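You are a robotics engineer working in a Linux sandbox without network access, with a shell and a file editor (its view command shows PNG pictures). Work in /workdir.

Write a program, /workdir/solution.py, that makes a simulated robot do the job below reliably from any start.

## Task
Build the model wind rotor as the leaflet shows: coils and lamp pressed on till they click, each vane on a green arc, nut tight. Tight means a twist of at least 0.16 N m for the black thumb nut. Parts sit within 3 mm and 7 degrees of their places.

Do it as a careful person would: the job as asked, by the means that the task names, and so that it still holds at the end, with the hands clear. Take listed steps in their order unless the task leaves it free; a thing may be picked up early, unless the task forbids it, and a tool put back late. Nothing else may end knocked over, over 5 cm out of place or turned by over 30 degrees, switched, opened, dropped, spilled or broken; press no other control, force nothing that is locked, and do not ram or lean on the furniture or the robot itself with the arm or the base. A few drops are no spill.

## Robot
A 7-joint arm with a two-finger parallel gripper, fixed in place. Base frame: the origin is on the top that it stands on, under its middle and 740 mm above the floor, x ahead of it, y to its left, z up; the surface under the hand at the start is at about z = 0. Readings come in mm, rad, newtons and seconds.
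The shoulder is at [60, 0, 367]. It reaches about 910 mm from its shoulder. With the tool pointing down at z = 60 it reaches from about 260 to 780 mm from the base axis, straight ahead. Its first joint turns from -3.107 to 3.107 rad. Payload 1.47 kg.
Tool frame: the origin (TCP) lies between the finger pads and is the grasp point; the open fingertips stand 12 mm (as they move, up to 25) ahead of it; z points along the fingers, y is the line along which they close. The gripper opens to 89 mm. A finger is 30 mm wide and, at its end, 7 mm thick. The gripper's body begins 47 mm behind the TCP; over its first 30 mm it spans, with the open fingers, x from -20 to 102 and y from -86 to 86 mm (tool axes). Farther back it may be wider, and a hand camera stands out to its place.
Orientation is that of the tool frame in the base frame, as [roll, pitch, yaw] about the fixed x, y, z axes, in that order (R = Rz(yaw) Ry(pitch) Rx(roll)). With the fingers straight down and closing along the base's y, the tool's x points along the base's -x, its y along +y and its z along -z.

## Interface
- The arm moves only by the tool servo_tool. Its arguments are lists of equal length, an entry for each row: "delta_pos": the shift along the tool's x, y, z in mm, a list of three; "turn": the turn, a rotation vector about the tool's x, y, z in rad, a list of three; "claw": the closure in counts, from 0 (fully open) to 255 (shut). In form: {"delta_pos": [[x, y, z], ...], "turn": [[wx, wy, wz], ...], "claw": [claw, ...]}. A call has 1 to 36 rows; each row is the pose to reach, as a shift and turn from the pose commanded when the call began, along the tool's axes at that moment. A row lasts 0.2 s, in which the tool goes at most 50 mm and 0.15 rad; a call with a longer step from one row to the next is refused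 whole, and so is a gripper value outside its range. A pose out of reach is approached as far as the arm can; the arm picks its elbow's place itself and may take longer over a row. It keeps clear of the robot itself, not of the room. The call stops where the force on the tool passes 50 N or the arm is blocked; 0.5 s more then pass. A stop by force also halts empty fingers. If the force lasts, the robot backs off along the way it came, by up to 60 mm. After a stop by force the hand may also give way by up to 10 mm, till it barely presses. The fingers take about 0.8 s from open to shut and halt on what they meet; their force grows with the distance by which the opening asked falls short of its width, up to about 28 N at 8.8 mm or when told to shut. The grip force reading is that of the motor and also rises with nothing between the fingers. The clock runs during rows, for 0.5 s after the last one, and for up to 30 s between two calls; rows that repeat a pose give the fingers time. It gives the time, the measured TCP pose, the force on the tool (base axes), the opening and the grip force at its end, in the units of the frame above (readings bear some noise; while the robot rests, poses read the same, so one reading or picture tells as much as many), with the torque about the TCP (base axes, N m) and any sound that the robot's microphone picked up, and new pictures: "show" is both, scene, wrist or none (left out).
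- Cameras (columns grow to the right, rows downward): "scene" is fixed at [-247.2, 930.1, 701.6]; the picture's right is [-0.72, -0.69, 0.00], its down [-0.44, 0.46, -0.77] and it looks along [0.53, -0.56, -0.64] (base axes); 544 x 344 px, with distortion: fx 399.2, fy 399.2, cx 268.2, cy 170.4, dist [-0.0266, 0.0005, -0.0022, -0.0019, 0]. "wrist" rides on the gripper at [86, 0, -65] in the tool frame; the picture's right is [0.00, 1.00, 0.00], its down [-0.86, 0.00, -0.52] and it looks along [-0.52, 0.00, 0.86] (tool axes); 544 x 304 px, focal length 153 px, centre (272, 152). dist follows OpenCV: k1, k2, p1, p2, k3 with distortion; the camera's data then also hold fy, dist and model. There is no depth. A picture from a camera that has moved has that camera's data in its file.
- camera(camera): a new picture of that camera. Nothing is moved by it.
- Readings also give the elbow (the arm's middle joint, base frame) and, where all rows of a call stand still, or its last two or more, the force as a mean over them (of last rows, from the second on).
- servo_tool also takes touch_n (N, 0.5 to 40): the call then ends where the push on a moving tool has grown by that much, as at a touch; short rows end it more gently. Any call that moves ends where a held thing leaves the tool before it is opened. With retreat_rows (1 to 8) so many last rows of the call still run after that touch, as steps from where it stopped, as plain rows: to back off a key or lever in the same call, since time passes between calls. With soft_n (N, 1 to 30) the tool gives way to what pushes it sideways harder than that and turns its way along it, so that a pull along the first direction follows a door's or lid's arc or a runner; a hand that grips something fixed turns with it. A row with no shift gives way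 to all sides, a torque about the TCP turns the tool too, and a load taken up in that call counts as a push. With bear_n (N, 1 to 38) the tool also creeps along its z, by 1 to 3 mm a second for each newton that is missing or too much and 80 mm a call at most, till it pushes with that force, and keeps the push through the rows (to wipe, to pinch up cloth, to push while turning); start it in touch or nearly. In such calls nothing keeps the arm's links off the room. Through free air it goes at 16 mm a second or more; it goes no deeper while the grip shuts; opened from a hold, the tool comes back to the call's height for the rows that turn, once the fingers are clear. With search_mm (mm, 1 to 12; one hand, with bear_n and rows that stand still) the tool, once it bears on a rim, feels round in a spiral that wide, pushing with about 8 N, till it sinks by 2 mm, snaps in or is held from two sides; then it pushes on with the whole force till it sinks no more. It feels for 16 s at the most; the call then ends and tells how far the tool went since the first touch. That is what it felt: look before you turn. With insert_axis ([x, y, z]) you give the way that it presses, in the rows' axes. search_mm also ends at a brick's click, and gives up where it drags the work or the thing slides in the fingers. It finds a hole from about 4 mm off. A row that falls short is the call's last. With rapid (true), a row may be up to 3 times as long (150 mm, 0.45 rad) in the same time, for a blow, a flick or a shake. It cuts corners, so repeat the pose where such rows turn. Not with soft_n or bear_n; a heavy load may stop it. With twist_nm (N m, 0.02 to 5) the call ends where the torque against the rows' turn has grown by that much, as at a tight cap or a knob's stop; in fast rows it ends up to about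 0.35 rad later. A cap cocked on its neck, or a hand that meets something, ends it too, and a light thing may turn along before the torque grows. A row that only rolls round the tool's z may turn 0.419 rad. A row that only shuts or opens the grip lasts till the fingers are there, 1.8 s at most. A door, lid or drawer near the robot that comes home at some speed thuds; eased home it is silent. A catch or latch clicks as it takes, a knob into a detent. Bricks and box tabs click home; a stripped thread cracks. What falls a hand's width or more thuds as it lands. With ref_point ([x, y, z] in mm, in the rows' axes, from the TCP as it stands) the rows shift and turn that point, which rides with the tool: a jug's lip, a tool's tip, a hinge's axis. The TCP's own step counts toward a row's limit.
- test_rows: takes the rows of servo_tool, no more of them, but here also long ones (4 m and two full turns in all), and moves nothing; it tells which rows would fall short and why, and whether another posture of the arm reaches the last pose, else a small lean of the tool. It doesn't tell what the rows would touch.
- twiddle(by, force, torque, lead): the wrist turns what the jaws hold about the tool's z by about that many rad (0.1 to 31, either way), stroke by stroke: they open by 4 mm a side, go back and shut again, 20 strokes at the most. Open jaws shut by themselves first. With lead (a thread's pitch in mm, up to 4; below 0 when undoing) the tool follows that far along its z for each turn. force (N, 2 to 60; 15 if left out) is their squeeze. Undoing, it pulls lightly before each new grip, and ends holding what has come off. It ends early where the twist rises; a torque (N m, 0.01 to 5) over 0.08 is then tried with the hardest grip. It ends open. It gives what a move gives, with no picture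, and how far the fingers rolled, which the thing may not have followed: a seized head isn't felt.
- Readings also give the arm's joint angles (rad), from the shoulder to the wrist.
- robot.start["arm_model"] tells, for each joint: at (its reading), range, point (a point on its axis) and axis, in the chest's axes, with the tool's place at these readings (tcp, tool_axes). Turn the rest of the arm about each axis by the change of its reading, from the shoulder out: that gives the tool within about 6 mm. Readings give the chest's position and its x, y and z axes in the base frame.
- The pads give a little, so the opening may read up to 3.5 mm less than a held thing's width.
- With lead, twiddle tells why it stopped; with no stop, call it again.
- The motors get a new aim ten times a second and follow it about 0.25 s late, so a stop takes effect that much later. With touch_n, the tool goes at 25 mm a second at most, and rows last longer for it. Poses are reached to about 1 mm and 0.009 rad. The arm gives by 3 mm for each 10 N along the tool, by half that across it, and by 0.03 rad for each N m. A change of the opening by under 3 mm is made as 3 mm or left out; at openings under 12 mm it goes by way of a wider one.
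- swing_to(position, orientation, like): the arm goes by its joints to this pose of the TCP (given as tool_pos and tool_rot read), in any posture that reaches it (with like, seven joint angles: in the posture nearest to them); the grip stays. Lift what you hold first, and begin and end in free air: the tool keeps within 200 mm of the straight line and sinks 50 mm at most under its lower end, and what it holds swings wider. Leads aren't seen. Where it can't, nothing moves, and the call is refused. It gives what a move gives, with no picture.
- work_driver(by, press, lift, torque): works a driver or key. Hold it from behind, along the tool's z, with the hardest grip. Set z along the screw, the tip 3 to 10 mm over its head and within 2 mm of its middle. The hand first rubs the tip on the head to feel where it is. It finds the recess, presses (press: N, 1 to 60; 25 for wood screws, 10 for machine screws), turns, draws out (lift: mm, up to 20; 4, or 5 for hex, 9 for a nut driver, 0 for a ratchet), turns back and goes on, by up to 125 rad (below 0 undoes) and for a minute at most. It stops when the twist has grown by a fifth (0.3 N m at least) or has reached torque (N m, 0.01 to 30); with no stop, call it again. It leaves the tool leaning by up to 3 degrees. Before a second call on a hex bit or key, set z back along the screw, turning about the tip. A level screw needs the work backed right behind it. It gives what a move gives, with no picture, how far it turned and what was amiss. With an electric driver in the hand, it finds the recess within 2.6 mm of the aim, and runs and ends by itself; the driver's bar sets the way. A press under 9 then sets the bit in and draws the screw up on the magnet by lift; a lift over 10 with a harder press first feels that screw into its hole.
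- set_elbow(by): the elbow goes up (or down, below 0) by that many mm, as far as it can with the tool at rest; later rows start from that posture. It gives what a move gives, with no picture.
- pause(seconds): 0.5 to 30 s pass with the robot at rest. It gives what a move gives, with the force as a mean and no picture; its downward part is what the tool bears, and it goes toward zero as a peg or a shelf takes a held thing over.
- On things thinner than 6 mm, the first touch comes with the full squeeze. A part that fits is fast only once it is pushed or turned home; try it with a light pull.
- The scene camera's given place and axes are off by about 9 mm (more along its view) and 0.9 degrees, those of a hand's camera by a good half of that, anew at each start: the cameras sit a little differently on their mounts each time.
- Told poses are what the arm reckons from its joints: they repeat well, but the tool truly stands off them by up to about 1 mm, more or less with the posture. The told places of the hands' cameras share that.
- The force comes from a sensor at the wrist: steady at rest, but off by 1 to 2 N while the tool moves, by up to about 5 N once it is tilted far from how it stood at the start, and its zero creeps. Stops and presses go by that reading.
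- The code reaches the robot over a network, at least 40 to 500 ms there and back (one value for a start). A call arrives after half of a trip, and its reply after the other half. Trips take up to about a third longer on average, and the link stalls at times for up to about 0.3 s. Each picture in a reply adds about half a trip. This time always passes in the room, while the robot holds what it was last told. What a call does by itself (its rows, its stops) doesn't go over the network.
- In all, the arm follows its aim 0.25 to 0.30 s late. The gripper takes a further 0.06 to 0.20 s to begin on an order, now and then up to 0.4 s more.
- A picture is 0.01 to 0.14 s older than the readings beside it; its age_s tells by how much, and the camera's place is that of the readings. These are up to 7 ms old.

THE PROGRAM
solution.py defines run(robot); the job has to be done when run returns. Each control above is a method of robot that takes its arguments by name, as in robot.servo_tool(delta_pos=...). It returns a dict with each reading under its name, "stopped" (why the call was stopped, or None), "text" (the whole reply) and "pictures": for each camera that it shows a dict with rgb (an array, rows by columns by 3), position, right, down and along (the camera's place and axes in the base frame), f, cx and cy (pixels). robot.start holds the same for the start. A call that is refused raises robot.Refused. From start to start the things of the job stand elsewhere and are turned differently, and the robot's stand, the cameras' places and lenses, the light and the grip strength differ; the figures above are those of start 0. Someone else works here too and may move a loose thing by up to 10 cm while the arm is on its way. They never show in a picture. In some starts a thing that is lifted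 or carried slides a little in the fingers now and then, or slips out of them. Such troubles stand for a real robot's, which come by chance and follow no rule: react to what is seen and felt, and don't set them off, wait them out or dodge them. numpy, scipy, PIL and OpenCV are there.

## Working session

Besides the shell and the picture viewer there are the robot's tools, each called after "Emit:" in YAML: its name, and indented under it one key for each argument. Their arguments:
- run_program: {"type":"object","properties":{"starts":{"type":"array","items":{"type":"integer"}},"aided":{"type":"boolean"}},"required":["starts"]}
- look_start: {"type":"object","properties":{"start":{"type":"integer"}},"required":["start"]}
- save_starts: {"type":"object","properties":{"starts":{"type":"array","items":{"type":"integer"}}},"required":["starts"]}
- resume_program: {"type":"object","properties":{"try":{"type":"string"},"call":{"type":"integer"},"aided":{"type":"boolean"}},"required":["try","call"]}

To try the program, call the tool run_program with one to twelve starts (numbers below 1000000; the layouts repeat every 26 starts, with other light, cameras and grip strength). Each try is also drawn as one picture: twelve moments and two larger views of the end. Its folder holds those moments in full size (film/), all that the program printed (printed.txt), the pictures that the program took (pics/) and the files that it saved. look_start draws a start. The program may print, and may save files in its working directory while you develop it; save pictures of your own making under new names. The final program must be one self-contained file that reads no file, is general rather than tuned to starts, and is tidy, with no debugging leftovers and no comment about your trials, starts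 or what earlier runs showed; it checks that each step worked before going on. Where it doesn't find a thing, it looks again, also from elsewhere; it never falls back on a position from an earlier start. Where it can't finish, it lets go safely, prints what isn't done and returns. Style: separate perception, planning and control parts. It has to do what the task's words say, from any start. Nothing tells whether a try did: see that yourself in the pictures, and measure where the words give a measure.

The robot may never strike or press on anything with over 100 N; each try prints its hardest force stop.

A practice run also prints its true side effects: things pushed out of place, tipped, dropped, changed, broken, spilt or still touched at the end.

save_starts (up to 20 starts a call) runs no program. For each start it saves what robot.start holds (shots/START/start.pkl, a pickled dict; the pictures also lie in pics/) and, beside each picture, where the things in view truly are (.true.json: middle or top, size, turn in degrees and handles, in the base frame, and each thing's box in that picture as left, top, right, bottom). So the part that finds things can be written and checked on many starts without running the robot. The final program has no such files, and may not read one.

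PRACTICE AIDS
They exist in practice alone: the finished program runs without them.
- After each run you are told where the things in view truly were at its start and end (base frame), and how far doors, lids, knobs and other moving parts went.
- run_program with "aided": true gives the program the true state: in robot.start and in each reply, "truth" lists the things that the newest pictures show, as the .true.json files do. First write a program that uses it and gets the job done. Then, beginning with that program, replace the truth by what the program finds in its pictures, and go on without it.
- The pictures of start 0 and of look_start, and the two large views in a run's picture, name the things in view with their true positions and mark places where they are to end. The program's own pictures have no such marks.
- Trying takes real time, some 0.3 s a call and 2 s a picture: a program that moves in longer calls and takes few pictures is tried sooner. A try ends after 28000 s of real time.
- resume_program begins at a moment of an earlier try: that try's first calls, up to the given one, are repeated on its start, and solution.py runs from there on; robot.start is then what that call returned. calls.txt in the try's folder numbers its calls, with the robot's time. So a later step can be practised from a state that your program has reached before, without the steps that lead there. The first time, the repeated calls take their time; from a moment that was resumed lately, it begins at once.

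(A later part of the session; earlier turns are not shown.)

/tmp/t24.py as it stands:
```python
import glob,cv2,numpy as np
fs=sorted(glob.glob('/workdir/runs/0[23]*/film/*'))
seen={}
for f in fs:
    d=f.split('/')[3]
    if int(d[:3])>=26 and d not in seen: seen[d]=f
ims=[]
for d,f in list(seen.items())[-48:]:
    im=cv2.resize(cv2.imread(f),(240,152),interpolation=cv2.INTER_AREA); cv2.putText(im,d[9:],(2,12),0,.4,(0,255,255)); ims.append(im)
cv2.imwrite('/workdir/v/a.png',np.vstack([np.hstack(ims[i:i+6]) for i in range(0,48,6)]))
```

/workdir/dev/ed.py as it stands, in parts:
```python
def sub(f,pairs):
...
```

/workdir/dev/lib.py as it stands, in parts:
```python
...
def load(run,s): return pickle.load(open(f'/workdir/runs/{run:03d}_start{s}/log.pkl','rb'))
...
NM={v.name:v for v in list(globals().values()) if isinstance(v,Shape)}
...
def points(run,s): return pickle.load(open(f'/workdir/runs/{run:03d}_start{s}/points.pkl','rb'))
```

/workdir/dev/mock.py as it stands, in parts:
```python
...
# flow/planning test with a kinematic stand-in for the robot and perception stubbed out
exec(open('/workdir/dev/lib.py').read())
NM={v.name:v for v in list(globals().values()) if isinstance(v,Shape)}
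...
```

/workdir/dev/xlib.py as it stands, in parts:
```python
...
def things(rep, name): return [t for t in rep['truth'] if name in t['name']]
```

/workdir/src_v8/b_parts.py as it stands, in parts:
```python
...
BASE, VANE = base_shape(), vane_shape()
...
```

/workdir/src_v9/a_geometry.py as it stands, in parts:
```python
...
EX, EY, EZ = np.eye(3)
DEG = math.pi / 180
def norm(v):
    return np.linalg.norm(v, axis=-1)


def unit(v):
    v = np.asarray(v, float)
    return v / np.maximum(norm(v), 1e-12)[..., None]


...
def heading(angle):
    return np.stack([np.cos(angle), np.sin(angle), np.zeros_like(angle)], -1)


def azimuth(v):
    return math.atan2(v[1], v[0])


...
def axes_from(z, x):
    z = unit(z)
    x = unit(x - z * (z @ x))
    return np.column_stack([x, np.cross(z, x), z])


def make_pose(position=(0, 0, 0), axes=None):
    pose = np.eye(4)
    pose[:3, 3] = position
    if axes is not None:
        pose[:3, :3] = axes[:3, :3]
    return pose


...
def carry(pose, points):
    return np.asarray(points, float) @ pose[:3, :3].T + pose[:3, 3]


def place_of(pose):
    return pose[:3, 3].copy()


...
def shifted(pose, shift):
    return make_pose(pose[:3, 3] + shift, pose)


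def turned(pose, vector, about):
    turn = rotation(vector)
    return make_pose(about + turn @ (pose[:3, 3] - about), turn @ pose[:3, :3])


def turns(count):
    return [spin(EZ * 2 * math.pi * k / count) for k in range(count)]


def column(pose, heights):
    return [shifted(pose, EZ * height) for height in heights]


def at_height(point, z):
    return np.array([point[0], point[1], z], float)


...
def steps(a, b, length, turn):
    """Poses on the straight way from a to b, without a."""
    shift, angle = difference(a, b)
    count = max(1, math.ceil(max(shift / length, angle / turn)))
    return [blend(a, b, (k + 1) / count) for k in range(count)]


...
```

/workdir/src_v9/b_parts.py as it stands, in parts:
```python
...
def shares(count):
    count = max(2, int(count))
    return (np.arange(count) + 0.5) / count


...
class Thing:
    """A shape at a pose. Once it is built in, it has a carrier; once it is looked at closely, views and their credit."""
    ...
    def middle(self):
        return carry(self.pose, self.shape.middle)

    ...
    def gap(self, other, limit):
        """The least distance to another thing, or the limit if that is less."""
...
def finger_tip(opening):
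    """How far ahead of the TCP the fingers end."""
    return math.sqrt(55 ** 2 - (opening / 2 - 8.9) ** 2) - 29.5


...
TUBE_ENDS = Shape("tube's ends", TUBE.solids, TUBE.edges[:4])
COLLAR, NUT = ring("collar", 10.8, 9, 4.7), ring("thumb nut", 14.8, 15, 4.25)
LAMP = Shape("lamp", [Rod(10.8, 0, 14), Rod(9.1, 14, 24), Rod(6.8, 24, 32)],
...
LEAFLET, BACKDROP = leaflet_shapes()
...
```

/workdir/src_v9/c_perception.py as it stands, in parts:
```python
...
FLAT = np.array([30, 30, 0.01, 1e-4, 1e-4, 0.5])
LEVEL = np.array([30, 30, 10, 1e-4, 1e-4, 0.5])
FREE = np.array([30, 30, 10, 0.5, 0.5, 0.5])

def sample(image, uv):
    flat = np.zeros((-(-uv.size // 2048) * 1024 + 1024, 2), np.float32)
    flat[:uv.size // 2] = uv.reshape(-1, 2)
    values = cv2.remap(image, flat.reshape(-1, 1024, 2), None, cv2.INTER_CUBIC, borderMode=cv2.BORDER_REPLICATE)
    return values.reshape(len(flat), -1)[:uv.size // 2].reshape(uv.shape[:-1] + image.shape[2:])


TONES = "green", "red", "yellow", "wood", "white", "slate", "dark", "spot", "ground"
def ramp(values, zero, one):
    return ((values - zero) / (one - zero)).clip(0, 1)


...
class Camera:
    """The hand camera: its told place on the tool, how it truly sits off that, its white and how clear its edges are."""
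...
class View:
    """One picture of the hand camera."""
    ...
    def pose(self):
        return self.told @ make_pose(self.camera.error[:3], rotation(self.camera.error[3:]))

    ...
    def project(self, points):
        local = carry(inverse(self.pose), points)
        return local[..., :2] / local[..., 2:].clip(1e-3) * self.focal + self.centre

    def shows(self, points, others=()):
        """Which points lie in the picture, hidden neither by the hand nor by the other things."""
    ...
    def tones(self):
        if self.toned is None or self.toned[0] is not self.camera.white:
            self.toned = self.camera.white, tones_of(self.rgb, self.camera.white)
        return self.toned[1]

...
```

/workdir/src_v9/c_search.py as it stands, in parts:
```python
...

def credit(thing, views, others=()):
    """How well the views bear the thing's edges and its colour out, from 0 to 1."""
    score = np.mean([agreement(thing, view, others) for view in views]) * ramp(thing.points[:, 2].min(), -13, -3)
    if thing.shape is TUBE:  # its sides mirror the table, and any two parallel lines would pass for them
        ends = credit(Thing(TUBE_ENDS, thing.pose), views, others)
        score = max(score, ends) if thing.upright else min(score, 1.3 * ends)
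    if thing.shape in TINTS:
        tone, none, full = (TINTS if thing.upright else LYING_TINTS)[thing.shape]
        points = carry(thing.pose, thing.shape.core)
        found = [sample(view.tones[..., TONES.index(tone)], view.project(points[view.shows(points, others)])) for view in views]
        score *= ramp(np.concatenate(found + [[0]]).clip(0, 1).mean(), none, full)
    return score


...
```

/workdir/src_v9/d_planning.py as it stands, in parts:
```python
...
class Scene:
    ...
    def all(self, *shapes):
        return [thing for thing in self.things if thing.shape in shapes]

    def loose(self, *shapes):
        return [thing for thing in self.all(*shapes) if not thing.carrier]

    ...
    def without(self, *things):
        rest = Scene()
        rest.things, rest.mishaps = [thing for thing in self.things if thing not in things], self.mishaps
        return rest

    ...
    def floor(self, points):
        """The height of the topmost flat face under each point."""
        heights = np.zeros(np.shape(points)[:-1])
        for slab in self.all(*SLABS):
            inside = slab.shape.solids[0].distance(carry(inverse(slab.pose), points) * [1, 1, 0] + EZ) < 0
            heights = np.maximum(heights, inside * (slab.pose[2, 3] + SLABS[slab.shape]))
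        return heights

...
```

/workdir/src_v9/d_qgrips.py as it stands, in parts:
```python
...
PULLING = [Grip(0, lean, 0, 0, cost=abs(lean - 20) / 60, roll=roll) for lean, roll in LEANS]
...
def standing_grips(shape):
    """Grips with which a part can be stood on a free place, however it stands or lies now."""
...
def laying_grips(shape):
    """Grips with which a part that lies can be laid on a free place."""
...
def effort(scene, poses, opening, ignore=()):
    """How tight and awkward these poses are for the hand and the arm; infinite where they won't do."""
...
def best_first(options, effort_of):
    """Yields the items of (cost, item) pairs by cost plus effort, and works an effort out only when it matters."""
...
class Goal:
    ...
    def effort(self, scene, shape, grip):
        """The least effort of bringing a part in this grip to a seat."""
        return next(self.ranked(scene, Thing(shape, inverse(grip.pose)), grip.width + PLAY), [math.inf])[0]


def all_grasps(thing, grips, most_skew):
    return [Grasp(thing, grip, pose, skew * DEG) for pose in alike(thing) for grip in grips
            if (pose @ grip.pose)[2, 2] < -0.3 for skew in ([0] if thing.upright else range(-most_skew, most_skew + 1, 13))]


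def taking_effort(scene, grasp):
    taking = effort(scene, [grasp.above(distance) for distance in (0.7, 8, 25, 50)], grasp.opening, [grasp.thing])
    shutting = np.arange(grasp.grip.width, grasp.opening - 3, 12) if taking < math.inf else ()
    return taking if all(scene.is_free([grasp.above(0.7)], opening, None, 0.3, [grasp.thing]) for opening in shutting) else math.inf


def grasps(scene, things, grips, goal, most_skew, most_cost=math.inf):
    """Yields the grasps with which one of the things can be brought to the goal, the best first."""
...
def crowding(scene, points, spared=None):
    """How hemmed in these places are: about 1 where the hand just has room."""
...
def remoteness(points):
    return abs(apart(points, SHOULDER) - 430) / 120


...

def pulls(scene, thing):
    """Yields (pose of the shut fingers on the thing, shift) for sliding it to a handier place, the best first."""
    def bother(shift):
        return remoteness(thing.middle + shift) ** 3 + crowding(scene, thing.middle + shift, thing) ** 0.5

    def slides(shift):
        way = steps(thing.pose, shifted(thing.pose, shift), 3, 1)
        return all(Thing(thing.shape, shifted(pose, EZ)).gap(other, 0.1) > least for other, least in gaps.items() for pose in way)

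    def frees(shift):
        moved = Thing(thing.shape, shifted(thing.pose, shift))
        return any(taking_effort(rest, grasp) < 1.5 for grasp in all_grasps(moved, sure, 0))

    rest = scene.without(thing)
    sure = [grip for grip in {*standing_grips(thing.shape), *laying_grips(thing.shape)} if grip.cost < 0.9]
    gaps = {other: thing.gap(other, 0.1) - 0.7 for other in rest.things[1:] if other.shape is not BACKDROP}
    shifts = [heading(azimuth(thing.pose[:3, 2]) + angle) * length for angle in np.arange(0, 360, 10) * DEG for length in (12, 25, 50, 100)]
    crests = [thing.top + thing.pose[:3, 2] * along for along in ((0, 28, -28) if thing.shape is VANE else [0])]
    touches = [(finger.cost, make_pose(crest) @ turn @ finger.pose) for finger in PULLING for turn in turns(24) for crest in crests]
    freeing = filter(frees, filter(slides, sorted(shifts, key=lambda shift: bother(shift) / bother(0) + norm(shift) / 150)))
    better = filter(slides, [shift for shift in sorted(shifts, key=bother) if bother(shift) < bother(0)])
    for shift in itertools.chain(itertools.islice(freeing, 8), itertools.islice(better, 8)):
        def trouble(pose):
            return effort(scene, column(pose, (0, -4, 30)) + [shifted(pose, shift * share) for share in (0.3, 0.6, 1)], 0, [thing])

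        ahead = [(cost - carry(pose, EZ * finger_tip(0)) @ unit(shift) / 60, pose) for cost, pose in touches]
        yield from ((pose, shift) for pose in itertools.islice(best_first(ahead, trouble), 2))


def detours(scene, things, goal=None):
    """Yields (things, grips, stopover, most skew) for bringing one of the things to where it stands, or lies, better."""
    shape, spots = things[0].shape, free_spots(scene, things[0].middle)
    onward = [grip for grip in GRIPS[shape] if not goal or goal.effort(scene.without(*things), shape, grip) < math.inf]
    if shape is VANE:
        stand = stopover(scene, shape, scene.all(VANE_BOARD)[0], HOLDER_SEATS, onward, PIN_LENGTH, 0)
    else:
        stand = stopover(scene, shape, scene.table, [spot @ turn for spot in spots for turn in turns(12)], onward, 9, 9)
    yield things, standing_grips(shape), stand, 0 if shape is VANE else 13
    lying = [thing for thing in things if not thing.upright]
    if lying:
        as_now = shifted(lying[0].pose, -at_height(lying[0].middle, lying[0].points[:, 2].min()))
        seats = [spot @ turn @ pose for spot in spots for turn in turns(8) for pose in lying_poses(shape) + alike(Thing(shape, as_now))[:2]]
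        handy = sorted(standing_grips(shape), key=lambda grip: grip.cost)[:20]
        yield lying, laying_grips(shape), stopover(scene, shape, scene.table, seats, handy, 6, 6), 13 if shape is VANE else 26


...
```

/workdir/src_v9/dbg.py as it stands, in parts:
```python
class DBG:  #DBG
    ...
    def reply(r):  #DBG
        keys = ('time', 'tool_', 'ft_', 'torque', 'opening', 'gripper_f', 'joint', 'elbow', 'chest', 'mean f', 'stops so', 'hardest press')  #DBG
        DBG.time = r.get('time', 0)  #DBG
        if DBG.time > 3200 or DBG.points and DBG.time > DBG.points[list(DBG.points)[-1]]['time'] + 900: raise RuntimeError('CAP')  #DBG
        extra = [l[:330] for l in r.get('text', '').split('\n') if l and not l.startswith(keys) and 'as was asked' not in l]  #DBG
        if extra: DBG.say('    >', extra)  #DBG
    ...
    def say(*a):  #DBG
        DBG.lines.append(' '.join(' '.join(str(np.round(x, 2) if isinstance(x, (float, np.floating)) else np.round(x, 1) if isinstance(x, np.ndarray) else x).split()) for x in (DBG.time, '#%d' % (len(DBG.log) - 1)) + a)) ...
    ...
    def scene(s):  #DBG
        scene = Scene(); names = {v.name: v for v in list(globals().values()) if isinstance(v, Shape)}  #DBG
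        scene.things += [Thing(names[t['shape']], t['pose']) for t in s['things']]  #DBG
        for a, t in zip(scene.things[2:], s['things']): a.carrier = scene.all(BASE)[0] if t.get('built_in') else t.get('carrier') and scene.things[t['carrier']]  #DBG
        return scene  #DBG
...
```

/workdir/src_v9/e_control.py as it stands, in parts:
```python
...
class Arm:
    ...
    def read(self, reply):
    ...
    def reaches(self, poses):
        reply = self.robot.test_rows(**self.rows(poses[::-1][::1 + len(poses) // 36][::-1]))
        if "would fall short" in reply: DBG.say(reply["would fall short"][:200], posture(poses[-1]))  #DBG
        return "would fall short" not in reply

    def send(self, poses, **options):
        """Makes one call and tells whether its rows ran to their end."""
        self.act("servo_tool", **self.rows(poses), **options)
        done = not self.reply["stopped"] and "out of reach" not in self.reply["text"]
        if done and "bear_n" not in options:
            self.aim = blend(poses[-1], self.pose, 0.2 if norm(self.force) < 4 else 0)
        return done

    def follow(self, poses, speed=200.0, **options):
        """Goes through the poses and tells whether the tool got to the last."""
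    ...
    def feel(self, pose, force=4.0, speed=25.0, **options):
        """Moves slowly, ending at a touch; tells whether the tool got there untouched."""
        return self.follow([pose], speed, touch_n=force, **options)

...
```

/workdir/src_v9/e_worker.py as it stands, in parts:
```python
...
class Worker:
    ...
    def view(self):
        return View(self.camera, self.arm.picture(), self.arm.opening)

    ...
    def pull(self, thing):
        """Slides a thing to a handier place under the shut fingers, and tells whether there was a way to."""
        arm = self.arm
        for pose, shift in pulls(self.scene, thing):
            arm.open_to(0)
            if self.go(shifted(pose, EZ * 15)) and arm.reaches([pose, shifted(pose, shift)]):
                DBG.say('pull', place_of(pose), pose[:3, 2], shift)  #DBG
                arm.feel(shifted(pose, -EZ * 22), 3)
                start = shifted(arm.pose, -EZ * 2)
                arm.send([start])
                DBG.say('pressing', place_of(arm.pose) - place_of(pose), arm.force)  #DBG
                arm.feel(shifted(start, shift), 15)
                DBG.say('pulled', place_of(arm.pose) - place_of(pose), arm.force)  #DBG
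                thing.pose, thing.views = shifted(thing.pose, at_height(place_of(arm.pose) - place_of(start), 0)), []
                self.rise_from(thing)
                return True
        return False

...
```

View /workdir/v/a.png

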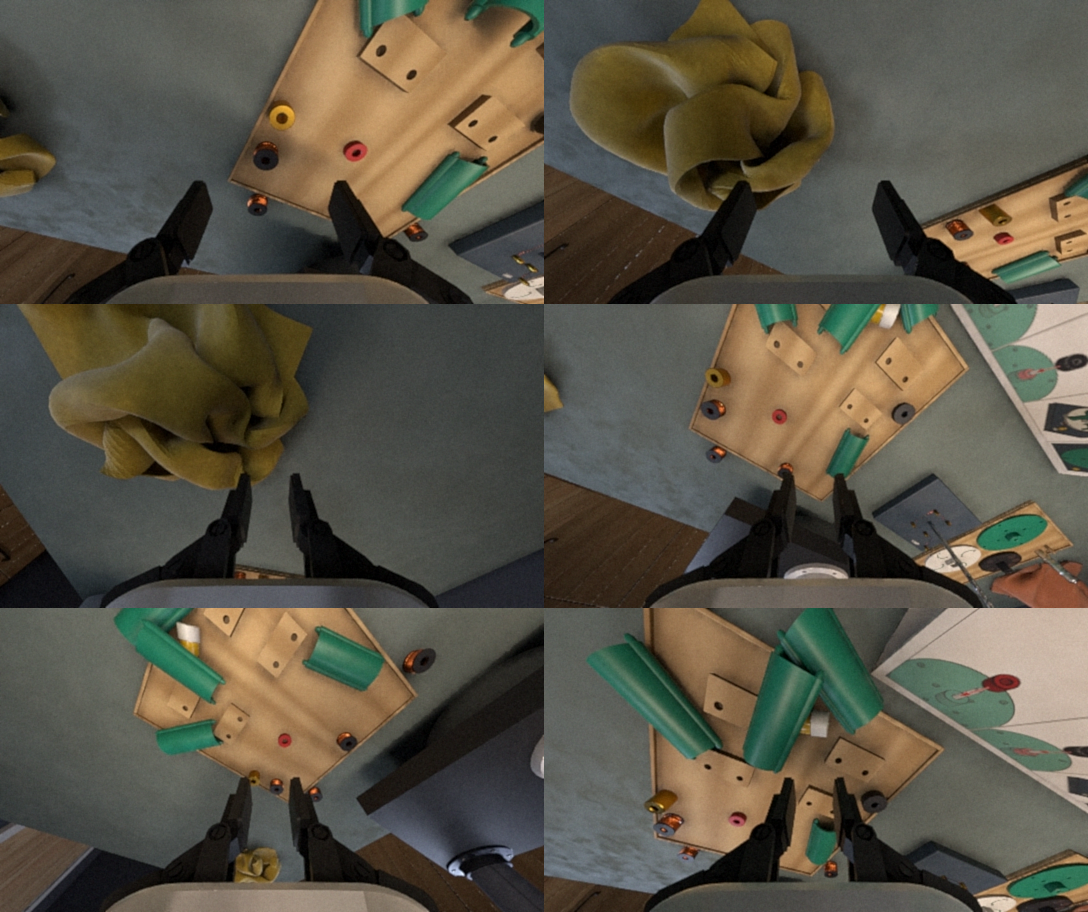

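```bash
cd /workdir && sed -i 's/\[-48:\]/[-42:]/; s/range(0,48,6)/range(0,42,6)/' /tmp/t24.py && python3 /tmp/t24.py && cat > /tmp/t25.py <<'E'
exec(open('/workdir/dev/lib.py').read())
def halo(thing,views,tone,k=1.7):
    ring = thing.middle + heading(2*math.pi*shares(24)) * thing.shape.size * k
    found = [sample(view.tones[..., TONES.index(tone)], view.project(ring[view.shows(ring)])) for view in views]
    return np.concatenate(found + [[0]]).clip(0, 1).mean()
def one(d):
    run,s=int(d.split('/')[3][:3]),int(d.split('start')[1].split('/')[0])
    L=load(run,s); P=points(run,s); cam=Camera(L[0],L[0]['pose']); vars(cam).update(P[max(P)]['camera']); out=[]
    for i,l in enumerate(L):
        if l['tag'] in('inspect','review') and 'thing' in l and l['shape'] in('lamp','bearing','collar','thumb nut','coil'):
            t=Thing(NM[l['shape']],l['thing']); V=[View(cam,L[j],L[j]['opening']) for j in (i-1,i)]
            e=min([norm(t.middle-x['centre']) for x in l['truth'] or [] if l['shape'] in x['name']] or [-1])
            tone={'lamp':'yellow','bearing':'yellow','collar':'red'}.get(l['shape'],'dark')
            out.append((l['shape'],run,s,i,e,credit(t,V),halo(t,V,tone),halo(t,V,'ground'),l['tag']))
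    return out
from multiprocessing import Pool
with Pool(2) as p: R=sum(p.map(one,[d for d in sorted(glob.glob('/workdir/runs/0[23]*/log.pkl')) if int(d.split('/')[3][:3])>=25],1),[])
pickle.dump(R,open('/tmp/halo.pkl','wb'))
for sh in ('lamp','bearing','collar','thumb nut','coil'):
    T=[r for r in R if r[0]==sh and 0<=r[4]<20]
    print(sh,len(T),'halo pct',np.percentile([r[6] for r in T],[50,90,99,100]),'ground',np.percentile([r[7] for r in T],[0,1,10,50]))
    for r in R:
        if r[0]==sh and not 0<=r[4]<20 and r[5]>.25: print('   ',r[1:4],r[8],np.array(r[4:8]))
E
OMP_NUM_THREADS=1 timeout 550 python3 /tmp/t25.py | head -70
```

```text
lamp 65 halo pct [0.   0.   0.02 0.02] ground [0.29 0.36 0.64 0.98]
    (31, 129, 26) inspect [210.65   0.31   0.01   0.92]
    (31, 129, 28) inspect [460.15   0.4    0.51   0.39]
    (31, 129, 32) inspect [460.68   0.41   0.51   0.38]
    (31, 129, 42) inspect [460.31   0.44   0.57   0.34]
    (31, 129, 51) inspect [485.74   0.39   0.57   0.36]
bearing 108 halo pct [0. 0. 0. 0.] ground [0.   0.   0.   0.88]
    (29, 120, 30) inspect [-1.    0.79  0.    0.98]
    (29, 120, 37) inspect [-1.    0.64  0.    0.97]
    (29, 120, 41) inspect [-1.    0.63  0.    0.96]
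    (31, 129, 40) inspect [308.71   0.4    0.75   0.16]
    (31, 129, 59) inspect [301.69   0.47   0.86   0.1 ]
    (31, 129, 61) inspect [317.03   0.44   0.44   0.45]
    (31, 129, 73) inspect [272.87   0.41   0.64   0.27]
collar 84 halo pct [0. 0. 0. 0.] ground [0.   0.   0.   0.92]
thumb nut 13 halo pct [0.   0.04 0.22 0.24] ground [0.51 0.56 0.89 0.98]
    (25, 103, 143) inspect [-1.    0.65  0.    0.95]
    (25, 85, 131) inspect [-1.    0.63  0.    0.98]
    (25, 87, 169) inspect [-1.    0.62  0.02  0.96]
    (25, 90, 155) inspect [-1.    0.64  0.    0.98]
    (25, 91, 157) inspect [-1.    0.61  0.    0.98]
    (26, 100, 173) inspect [-1.    0.63  0.08  0.94]
    (26, 100, 177) inspect [-1.    0.77  0.    0.98]
    (26, 102, 160) inspect [-1.    0.57  0.    0.98]
    (26, 104, 204) inspect [-1.    0.6   0.    0.98]
    (26, 99, 127) inspect [-1.    0.63  0.    0.98]
    (27, 105, 171) inspect [-1.    0.66  0.01  0.97]
    (27, 106, 134) inspect [-1.    0.63  0.01  0.95]
    (27, 106, 138) inspect [-1.    0.65  0.    0.98]
    (27, 107, 129) inspect [-1.    0.47  0.    0.97]
    (27, 107, 133) inspect [-1.    0.6   0.    0.98]
    (27, 108, 131) inspect [-1.    0.46  0.04  0.97]
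    (27, 108, 135) inspect [-1.    0.72  0.    0.98]
    (27, 109, 21) inspect [-1.    0.66  0.    0.98]
    (27, 110, 145) inspect [-1.    0.63  0.01  0.97]
    (27, 111, 145) inspect [-1.    0.69  0.    0.98]
    (28, 113, 137) inspect [-1.    0.68  0.01  0.98]
    (28, 115, 141) inspect [-1.    0.69  0.    0.98]
    (28, 116, 133) inspect [-1.    0.64  0.    0.98]
    (28, 119, 133) inspect [-1.    0.65  0.    0.98]
    (28, 120, 137) inspect [-1.    0.79  0.    0.98]
    (30, 121, 177) inspect [-1.    0.68  0.    0.81]
    (30, 121, 181) inspect [-1.    0.77  0.    0.98]
    (30, 122, 143) inspect [-1.    0.66  0.    0.98]
    (30, 123, 143) inspect [-1.    0.63  0.    0.98]
    (30, 125, 130) inspect [-1.    0.65  0.    0.98]
    (30, 126, 153) inspect [-1.    0.67  0.09  0.93]
    (30, 127, 148) inspect [-1.    0.63  0.    0.98]
    (30, 128, 140) inspect [-1.    0.68  0.    0.98]
    (31, 129, 235) inspect [-1.    0.68  0.01  0.98]
    (31, 129, 239) inspect [-1.    0.65  0.02  0.98]
    (31, 130, 41) inspect [-1.    0.63  0.    0.98]
    (31, 131, 145) inspect [-1.    0.67  0.    0.98]
    (31, 131, 149) inspect [-1.    0.68  0.01  0.98]
    (31, 132, 139) inspect [-1.    0.64  0.    0.98]
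    (31, 132, 143) inspect [-1.    0.63  0.    0.98]
    (31, 133, 139) inspect [-1.    0.42  0.    0.96]
    (31, 133, 143) inspect [-1.    0.42  0.    0.96]
    (31, 133, 147) inspect [-1.    0.7   0.    0.98]
    (31, 134, 141) inspect [-1.    0.67  0.03  0.96]
    (31, 134, 145) inspect [-1.    0.67  0.02  0.98]
    (31, 135, 151) inspect [-1.    0.67  0.06  0.98]
    (31, 138, 194) inspect [-1.    0.62  0.    0.98]
coil 228 halo pct [0.01 0.07 0.17 0.42] ground [0.02 0.62 0.95 0.98]
    (31, 133, 127) inspect [152.94   0.48   0.     0.96]
```

View /workdir/v/a.png

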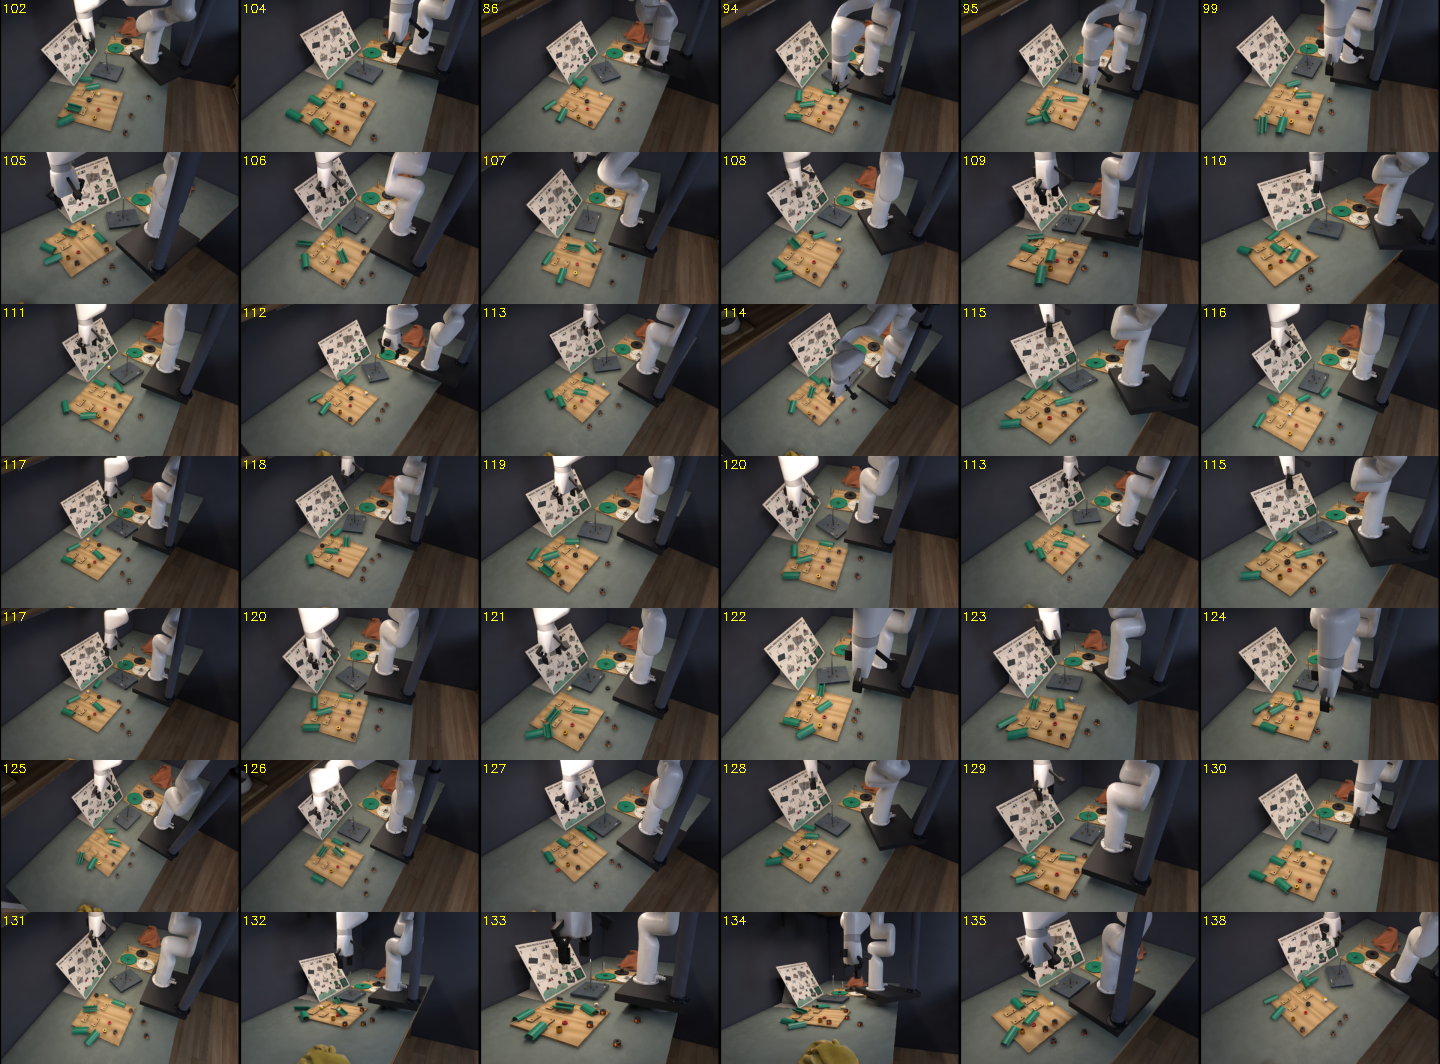

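```bash
cd /workdir && cat > /tmp/e.py <<'E'
exec(open('/workdir/dev/ed.py').read())
sub('c_search',[('''def credit(thing, views, others=()):''','''def share_of(tone, points, views, others):
    """How much of the tone the views show at these points."""
    found = [sample(view.tones[..., TONES.index(tone)], view.project(points[view.shows(points, others)])) for view in views]
    return np.concatenate(found + [[0]]).clip(0, 1).mean()


def credit(thing, views, others=()):'''),
('''        points = carry(thing.pose, thing.shape.core)
        found = [sample(view.tones[..., TONES.index(tone)], view.project(points[view.shows(points, others)])) for view in views]
        score *= ramp(np.concatenate(found + [[0]]).clip(0, 1).mean(), none, full)
''','''        score *= ramp(share_of(tone, carry(thing.pose, thing.shape.core), views, others), none, full)
        if tone in ("yellow", "red"):  # a fold in a rag has its own colour all round it
            around = thing.middle + heading(2 * math.pi * shares(24)) * 1.7 * thing.shape.size
            score *= ramp(share_of(tone, around, views, others), 0.35, 0.15)
''')])
sub('c_perception',[('LEVEL = np.array([30, 30, 10, 1e-4, 1e-4, 0.5])\n','')])
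E
cat dev/ed.py; grep -n "LEVEL" src/*.py; python3 /tmp/e.py; grep -n share_of src/*.py | wc -l; cat src/e_control.py
```

```text
def sub(f,pairs):
    f=f if f.endswith('.py') else f+'.py'
    s=open('/workdir/src/'+f).read()
    for a,b in pairs:
        if isinstance(a,tuple): i=s.index(a[0]); j=s.index(a[1],i) if a[1] else len(s); s=s[:i]+b+s[j:]
        else:
            assert a in s,(f,a); s=s.replace(a,b)
    open('/workdir/src/'+f,'w').write(s)
src/c_perception.py:9:LEVEL = np.array([30, 30, 10, 1e-4, 1e-4, 0.5])
3


# ======================================================================================
# Control
# ======================================================================================

class Setback(Exception):
    """A step did not work as planned."""


class Surprise(Setback):
    """A thing has slipped or moved, through no fault of the plan."""


class Arm:
    """Turns poses in the base frame into the robot's rows, and keeps its latest readings."""

    def __init__(self, robot):
        self.robot, self.claw, self.clicks, self.holds, self.trail = robot, 0, 0, 0, []
        self.read(robot.start)

    def read(self, reply):
        self.aim = self.pose = make_pose(reply["tool_pos"], Rotation.from_euler("xyz", reply["tool_rot"]).as_matrix())
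        self.force, self.torque = np.array(reply["ft_force"], float), np.array(reply["torque"], float)
        self.opening, self.joints, self.reply = reply["opening"], np.array(reply["joint angles"]), reply
        self.trail.append(self.pose)
        self.listen(reply)
        DBG.reply(reply)  #DBG
        if self.holds and (self.opening < self.holds / 2 or "left the tool" in reply["text"]):
            self.holds = 0
            raise Surprise("a part slipped out of the fingers")

    def listen(self, reply):
        self.clicks += sum(row.count("snap") for row in reply.get("text", "").splitlines() if row.startswith("heard"))

    def act(self, control, **arguments):
        self.read(getattr(self.robot, control)(**arguments))

    def rows(self, poses):
        local = [inverse(self.aim) @ pose for pose in poses]
        return dict(delta_pos=[place_of(pose).tolist() for pose in local], turn=[rotvec(pose).tolist() for pose in local],
                    claw=[self.claw] * len(poses))

    def reaches(self, poses):
        reply = self.robot.test_rows(**self.rows(poses[::-1][::1 + len(poses) // 36][::-1]))
        if "would fall short" in reply: DBG.say(reply["would fall short"][:200], posture(poses[-1]))  #DBG
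        return "would fall short" not in reply

    def send(self, poses, **options):
        """Makes one call and tells whether its rows ran to their end."""
        self.act("servo_tool", **self.rows(poses), **options)
        done = not self.reply["stopped"] and "out of reach" not in self.reply["text"]
        if done and "bear_n" not in options:
            self.aim = blend(poses[-1], self.pose, 0.2 if norm(self.force) < 4 else 0)
        return done

    def follow(self, poses, speed=200.0, **options):
        """Goes through the poses and tells whether the tool got to the last."""
        rows = []
        for pose in poses:
            last = rows[-1] if rows else self.aim
            if pose is poses[-1] or max(np.divide(difference(last, pose), (1.5, 0.01))) > 1:
                rows += steps(last, pose, speed * 0.2, 0.12)
        while rows:
            count = len(list(itertools.takewhile(lambda row: difference(self.aim, row)[1] < 2.2, rows[:36])))
            if not self.send(rows[:count], **options):
                return False
            rows = rows[count:]
        return True

    def move(self, pose, speed=100.0):
        if not self.follow([pose], speed):
            raise Setback("the arm was stopped on its way")

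    def feel(self, pose, force=4.0, speed=25.0, **options):
        """Moves slowly, ending at a touch; tells whether the tool got there untouched."""
        return self.follow([pose], speed, touch_n=force, **options)

    def search(self, force, radius):
        """Bears down and feels round for a hole."""
        self.send([self.aim] * 2, bear_n=force, search_mm=radius, insert_axis=(-self.aim[2, :3]).tolist())

    def roll(self, angle, **options):
        """Turns the tool about its own axis."""
        self.send([self.aim @ spin(EZ * part) for part in np.linspace(0, angle, 2 + int(abs(angle) / 0.2))[1:]], **options)

    def trim(self, pose):
        """Takes out what the tool stands off the pose, in free air."""
        for _ in range(3):
            if max(np.divide(difference(self.pose, pose), (0.55, 0.006))) > 1:
                self.aim = blend(self.aim, self.pose, 0.7)
                self.feel(pose, 6)

    def open_to(self, opening):
        claw = int(np.clip(round(255 * (1 - opening / 90)), 0, 255))
        if claw != self.claw:
            self.claw = claw
            self.send([self.aim])

    def swing(self, pose, joints):
        angles = Rotation.from_matrix(pose[:3, :3]).as_euler("xyz")
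        self.act("swing_to", position=place_of(pose).tolist(), orientation=angles.tolist(), like=joints.tolist())
        if self.reply["stopped"]:
            raise Setback("the arm was stopped on its way")
        if abs(self.joints - joints).max() > .5: DBG.say('POSTURE', self.joints, joints, place_of(pose))  #DBG
        self.aim, self.trail = pose, [pose]

    def cross(self, poses):
        """Goes along the poses by the joints, which keeps the elbow up; tells whether the arm could."""
        for piece in np.array_split(poses, 1 + len(poses) // 14):
            try:
                self.swing(piece[-1], posture(piece[-1]))
            except self.robot.Refused as why:
                DBG.say('swing refused', why, self.joints, posture(piece[-1]))  #DBG
                if not self.reaches(list(piece)):
                    return False
                if not self.follow(list(piece)):
                    raise Setback("the arm was stopped on its way")
        return True

    def picture(self):
        reply = self.robot.camera(camera="wrist")
        self.listen(reply)
        DBG.picture(self, reply)  #DBG
        return reply["pictures"]["wrist"]
```

```bash
cd /workdir && cat > /tmp/e.py <<'E'
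exec(open('/workdir/dev/ed.py').read())
sub('d_qgrips',[(('def pulls(scene, thing):','def detours('),'''def pulls(scene, thing):
    """Yields (pose of the shut fingers on the thing, corner, shift) for sliding it to a handier place, the best first."""
    def bother(shift):
        return remoteness(thing.middle + shift) ** 3 + crowding(scene, thing.middle + shift, thing) ** 0.5

    def slides(start, end):
        way = steps(shifted(thing.pose, start + EZ), shifted(thing.pose, end + EZ), 3, 1)
        return all(Thing(thing.shape, pose).gap(other, 0.1) > least for pose in way for other, least in gaps.items())

    def ways(ends):
        for shift in ends:
            yield from itertools.islice(((corner, shift) for corner in corners if slides(corner, shift)), 1)

    def frees(way):
        moved = Thing(thing.shape, shifted(thing.pose, way[1]))
        return any(taking_effort(rest, grasp) < 1.5 for grasp in all_grasps(moved, sure, 0))

    rest, axis = scene.without(thing), azimuth(thing.pose[:3, 2])
    sure = [grip for grip in {*standing_grips(thing.shape), *laying_grips(thing.shape)} if grip.cost < 0.9]
    gaps = {other: thing.gap(other, 0.1) - 0.7 for other in rest.things[1:] if other.shape is not BACKDROP}
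    corners = [heading(axis) * length for length in (0, 25, -25, 50, -50) if slides(0, heading(axis) * length)]
    shifts = [heading(axis + angle) * length for angle in np.arange(0, 360, 5) * DEG for length in (12, 25, 50, 100, 130)]
    crests = [thing.top + thing.pose[:3, 2] * along for along in ((0, 28, -28) if thing.shape is VANE else [0])]
    touches = [(finger.cost, make_pose(crest) @ turn @ finger.pose) for finger in PULLING for turn in turns(24) for crest in crests]
    freeing = filter(frees, ways(sorted(shifts, key=lambda shift: bother(shift) / bother(0) + norm(shift) / 150)))
    better = ways(shift for shift in sorted(shifts, key=bother) if bother(shift) < bother(0))
    for corner, shift in itertools.chain(itertools.islice(freeing, 12), itertools.islice(better, 12)):
        def trouble(pose):
            way = [shifted(pose, point) for point in np.linspace(corner, shift, 4)]
            return effort(scene, column(pose, (0, -4, 30)) + way, 0, [thing])

        ahead = [(cost - carry(pose, EZ * finger_tip(0)) @ unit(shift) / 60, pose) for cost, pose in touches]
        yield from ((pose, corner, shift) for pose in itertools.islice(best_first(ahead, trouble), 2))


''')])
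sub('e_worker',[('for pose, shift in pulls(self.scene, thing):','for pose, corner, shift in pulls(self.scene, thing):'),
('arm.reaches([pose, shifted(pose, shift)])','arm.reaches([pose, shifted(pose, corner), shifted(pose, shift)])'),
("pose[:3, 2], shift)  #DBG","pose[:3, 2], corner, shift)  #DBG"),
('arm.feel(shifted(start, shift), 15)','arm.follow([shifted(start, corner), shifted(start, shift)], 25, touch_n=15)')])
sub('e_control',[('''        self.force, self.torque = np.array(reply["ft_force"], float), np.array(reply["torque"], float)
        self.opening, self.joints, self.reply = reply["opening"], np.array(reply["joint angles"]), reply
''','''        self.force, self.joints = np.array(reply["ft_force"], float), np.array(reply["joint angles"])
        self.opening, self.reply = reply["opening"], reply
''')])
E
grep -n "\.torque" src/*.py; python3 /tmp/e.py; cat > /tmp/t21.py <<'E'
exec(open('/workdir/dev/lib.py').read())
def takeable(sc,things):
    for mc in (1.3,math.inf):
        for d in detours(sc,things):
            g=next(grasps(sc,*d,mc),None)
            if g: return g
def one(a):
  run,s,st,seed=a; rng=np.random.default_rng(seed); out=[]
  sc=DBG.scene(points(run,s)[st])
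  for t in sc.loose(VANE):
    if seed: t.pose=turned(shifted(t.pose,rng.normal(0,1,3)*[1,1.5,.3]),EZ*rng.normal(0,.5)*DEG,t.middle); sc.rest(t)
  for k in range(12):
    V=sorted(sc.loose(VANE),key=lambda t:remoteness(t.middle)); t0=time.time()
    if not V: break
    g=takeable(sc,V)
    if g: out.append('take %s cost %.1f'%(np.round(g.thing.middle[:2]),g.cost)); sc.things.remove(g.thing); continue
    for t in V:
      p=next(pulls(sc,t),None)
      if p: out.append('pull %s %s %s %.0fs'%(np.round(t.middle[:2]),np.round(p[1][:2]),np.round(p[2][:2]),time.time()-t0)); t.pose=shifted(t.pose,p[2]); 
      if p:
        if not sc.floor(t.points).any(): t.pose=make_pose(at_height(place_of(t.pose),4.5),axes_from(at_height(t.pose[:3,2],0),at_height(t.pose[:3,0],0)))
        break
    else: out.append('STUCK'); break
  print(a,' | '.join(out),flush=True)
from multiprocessing import Pool
with Pool(2) as p: p.map(one,[(31,130,12,0),(31,130,13,0),(31,130,12,1),(31,130,12,2),(31,130,13,3),(26,104,12,0)],1)
E
OMP_NUM_THREADS=1 timeout 570 python3 /tmp/t21.py
```

```text
src/e_control.py:24:        self.force, self.torque = np.array(reply["ft_force"], float), np.array(reply["torque"], float)
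(31, 130, 13, 0) pull [355. 709.] [-47.  16.] [-100.   -3.] 6s | take [255. 707.] cost 0.6
(31, 130, 12, 0) pull [329. 718.] [-24.   7.] [-49.  -7.] 6s | take [280. 710.] cost 0.6 | pull [480. 729.] [50. -0.] [  44. -122.] 7s | take [524. 605.] cost 0.5
(31, 130, 12, 1) pull [330. 718.] [-24.   7.] [-49.  -8.] 6s | take [281. 711.] cost 0.6 | pull [480. 730.] [50. -1.] [  42. -123.] 7s | take [523. 606.] cost 0.5
(31, 130, 13, 3) STUCK
(31, 130, 12, 2) pull [331. 719.] [-24.   7.] [-49.  -8.] 6s | take [282. 712.] cost 0.6 | pull [480. 728.] [50. -1.] [  41. -123.] 7s | take [521. 603.] cost 0.5
(26, 104, 12, 0) pull [329. 721.] [-24.   6.] [-100.   -9.] 7s | take [229. 712.] cost 0.6 | pull [477. 728.] [50. -0.] [  44. -122.] 7s | take [521. 604.] cost 0.5
```

```bash
cd /workdir && cat > /tmp/e.py <<'E'
exec(open('/workdir/dev/ed.py').read())
sub('d_qgrips',[('''    corners = [heading(axis) * length for length in (0, 25, -25, 50, -50) if slides(0, heading(axis) * length)]
''','''    corners = [corner for corner in np.outer((0, 25, -25, 38, -38, 50, -50), heading(axis))
               if remoteness(thing.middle + corner) < remoteness(thing.middle) + 0.1 and slides(0, corner)]
''')])
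sub('e_worker',[(('''                arm.feel(shifted(pose, -EZ * 22), 3)''','''                DBG.say('pulled\''''),'''                rest, start = arm.force, arm.pose
                for point in [pose] + steps(pose, shifted(pose, corner), 25, 1) + steps(shifted(pose, corner), shifted(pose, shift), 25, 1):
                    if not arm.feel(make_pose(at_height(place_of(point), arm.aim[2, 3]), pose), 15):
                        break
                    if arm.force[2] - rest[2] < 1.5:
                        if arm.feel(shifted(point, -EZ * 22), 3):
                            break
                        arm.send([shifted(arm.pose, -EZ * 2)])
                        DBG.say('pressing', place_of(arm.pose) - place_of(pose), arm.force)  #DBG
''')])
E
python3 /tmp/e.py; sed -n '/def pull(/,/def press/p' src/e_worker.py; sed -i 's/\[(31,130,12,0).*\],1)/[(31,130,12,0),(31,130,12,1),(31,130,13,3),(26,104,12,0),(31,138,12,0),(26,86,12,0)],1)/' /tmp/t21.py; OMP_NUM_THREADS=1 timeout 570 python3 /tmp/t21.py;  dev/f.sh 31 138 1000 1700 150 | grep -E "pull|inspect|gripped|SETB|====" | head -50
```

```text
    def pull(self, thing):
        """Slides a thing to a handier place under the shut fingers, and tells whether there was a way to."""
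        arm = self.arm
        for pose, corner, shift in pulls(self.scene, thing):
            arm.open_to(0)
            if self.go(shifted(pose, EZ * 15)) and arm.reaches([pose, shifted(pose, corner), shifted(pose, shift)]):
                DBG.say('pull', place_of(pose), pose[:3, 2], corner, shift)  #DBG
                rest, start = arm.force, arm.pose
                for point in [pose] + steps(pose, shifted(pose, corner), 25, 1) + steps(shifted(pose, corner), shifted(pose, shift), 25, 1):
                    if not arm.feel(make_pose(at_height(place_of(point), arm.aim[2, 3]), pose), 15):
                        break
                    if arm.force[2] - rest[2] < 1.5:
                        if arm.feel(shifted(point, -EZ * 22), 3):
                            break
                        arm.send([shifted(arm.pose, -EZ * 2)])
                        DBG.say('pressing', place_of(arm.pose) - place_of(pose), arm.force)  #DBG
                DBG.say('pulled', place_of(arm.pose) - place_of(pose), arm.force)  #DBG
                thing.pose, thing.views = shifted(thing.pose, at_height(place_of(arm.pose) - place_of(start), 0)), []
                self.rise_from(thing)
                return True
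        return False

    def press(self, thing):
(31, 130, 12, 1) pull [330. 718.] [-36.  11.] [-47. -16.] 6s | take [283. 702.] cost 0.6 | pull [480. 730.] [-0.  0.] [-128.   25.] 11s | pull [353. 754.] [-0.  0.] [-130.    2.] 10s | pull [223. 756.] [-0.  0.] [-130.    2.] 12s | pull [ 93. 758.] [-0.  0.] [ -5. -50.] 5s | take [ 88. 708.] cost 0.5
(31, 130, 12, 0) pull [329. 718.] [-36.  11.] [-46. -20.] 6s | take [283. 698.] cost 0.6 | pull [480. 729.] [-0.  0.] [-128.   23.] 11s | pull [352. 753.] [-0.  0.] [-130.    1.] 13s | pull [222. 752.] [-0.  0.] [-130.    1.] 11s | pull [ 92. 753.] [-0.  0.] [ -5. -50.] 5s | take [ 87. 703.] cost 0.5
(31, 130, 13, 3) STUCK
(31, 138, 12, 0) take [  94. -325.] cost 1.1 | pull [ 479. -432.] [0. 0.] [ -4. 130.] 10s | take [ 476. -302.] cost 2.6
(26, 86, 12, 0) take [ 477. -431.] cost 2.7 | take [ 429. -430.] cost 0.2
(26, 104, 12, 0) pull [329. 721.] [-37.  10.] [-48. -13.] 6s | take [281. 708.] cost 0.6 | pull [477. 728.] [-0.  0.] [-125.   34.] 10s | pull [352. 760.] [-0.  0.] [-130.    1.] 11s | pull [222. 761.] [-0.  0.] [-130.    1.] 11s | pull [ 92. 761.] [-0.  0.] [ -5. -50.] 5s | take [ 87. 712.] cost 0.5
1016 #97 inspect vane -> vane 0.78 [713.7 -488.9 15.5] [0.5 1.4 -0.9]  ERR[-0.3 0.1 0.5] yaw -0.4 tilt 90
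1038 #98 gripped 42.9 [-0.8 0.1 -1.3] [-0.7 1 3.9]
1075 #101 inspect vane -> vane 0.09 [535.2 -404.7 57.3] [0.4 -0.6 -0 ] level ERR[56.2 27.3 29.3] yaw 19.2 tilt 87
1101 #106 inspect vane -> vane 0.81 [539.7 -476.4 18.8] [-0.3 -0.3 -0.3]  ERR[-0.3 -0.4 -0.2] yaw -0.3 tilt 78
1101 #106 SETBACK a part was not where it had been
1123 #110 inspect vane -> vane 0.8 [539.7 -476.4 18.5] [-0.6 0.4 -1.1]  ERR[-0.3 -0.4 -0.5] yaw 0.1 tilt 78
1136 #111 gripped 43.7 [1.4 -0 -1.5] [0.2 -0.6 0.3]
1168 #114 inspect vane -> vane 0.65 [655.8 -403.7 57.3] [-0.1 -0.2 -0 ] level ERR[-0.2 1.3 0.3] yaw -0.5 tilt 0
1183 #115 gripped 19.5 [0.8 -0.1 0 ] [0.2 -0.5 0.2]
1211 #118 ===== 12 vane
1220 #120 inspect vane -> vane 0.0 [95 -325.7 12.4] [1.4 -0.3 -0.1]  ERR[-129 27.3 -87.6] yaw 39.8 tilt 180
1257 #125 inspect vane -> vane 0.0 [473.6 -203.3 31.8] [-3.9 0.5 -0.4]  ERR[181.6 85.7 -68.2] yaw 82.8 tilt 0
1314 #137 inspect vane -> vane 0.86 [428.6 -430.1 15.7] [-0.1 0.7 0.6]  ERR[0.6 0.9 -0.3] yaw 0.4 tilt 82
1314 #137 SETBACK a part was not where it had been
1335 #141 inspect vane -> vane 0.69 [479 -431.5 28 ] [-0.4 0.8 0.2]  ERR[-0 0.5 0 ] yaw -0.2 tilt 87
1341 #143 inspect vane -> vane 0.87 [428.8 -430.4 16.5] [-0.1 -0.2 0.2]  ERR[0.8 0.6 0.5] yaw 0.4 tilt 82
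1356 #143 pull [491 -400.2 69.4] [0.2 0.3 -0.9] [8.2 23.6 0 ]
1361 #143 pulled [8.4 24.5 -5.8] [0.3 -0.4 0.5]
1369 #145 inspect vane -> vane 0.67 [478.5 -425.5 30.1] [-8.5 -18.7 2.1]  ERR[0.5 0.5 1.1] yaw -0.6 tilt 82
1396 #146 gripped 38.0 [-1.6 -0.1 1.7] [-0.5 0.1 3.3]
1442 #150 inspect vane -> vane 0.18 [661.2 -316.8 57.3] [3.9 13.9 -0 ] level ERR[11.2 -50.8 40.3] yaw 70.9 tilt 90
1470 #155 inspect vane -> vane 0.74 [649.8 -265.3 16.6] [0.4 0 -0.5]  ERR[-0.2 0.7 -0.4] yaw -0.6 tilt 90
1470 #155 SETBACK a part was not where it had been
1491 #159 inspect vane -> vane 0.71 [649.3 -265.3 15.4] [-0.2 1.6 -2.5]  ERR[-0.7 0.7 -1.6] yaw -0.5 tilt 90
1500 #161 inspect vane -> vane 0.83 [426.3 -430.7 16.3] [-2.4 -0.3 -0.1]  ERR[0.3 0.3 1.3] yaw 0.4 tilt 83
1521 #162 gripped 42.4 [1.1 0.8 -0.6] [0.9 0.4 3.2]
1558 #166 inspect vane -> vane 0.66 [536.6 -335.7 57.3] [-0.4 0.1 -0 ] level ERR[0.6 1.3 0.3] yaw -0.4 tilt 180
1570 #167 gripped 19.5 [0.1 -0.6 -1 ] [0.7 -0.5 0.9]
1596 #170 ===== 13 vane
1605 #172 inspect vane -> vane 0.81 [426.1 -431.1 14.9] [-0.2 -0.4 -1.3]  ERR[0.1 -0.1 -0.1] yaw 0.6 tilt 83
1619 #173 gripped 42.9 [-0.7 -0 -2.2] [0.4 -0.7 0.5]
1648 #176 inspect vane -> vane 0.6 [656.7 -335.3 57.3] [-0.1 -0.7 -0 ] level ERR[0.7 0.7 0.3] yaw -0.3 tilt 0
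1664 #177 gripped 19.5 [0.2 -0.2 0.2] [0.5 -0.5 0.6]
1692 #180 ===== 14 green plate
```

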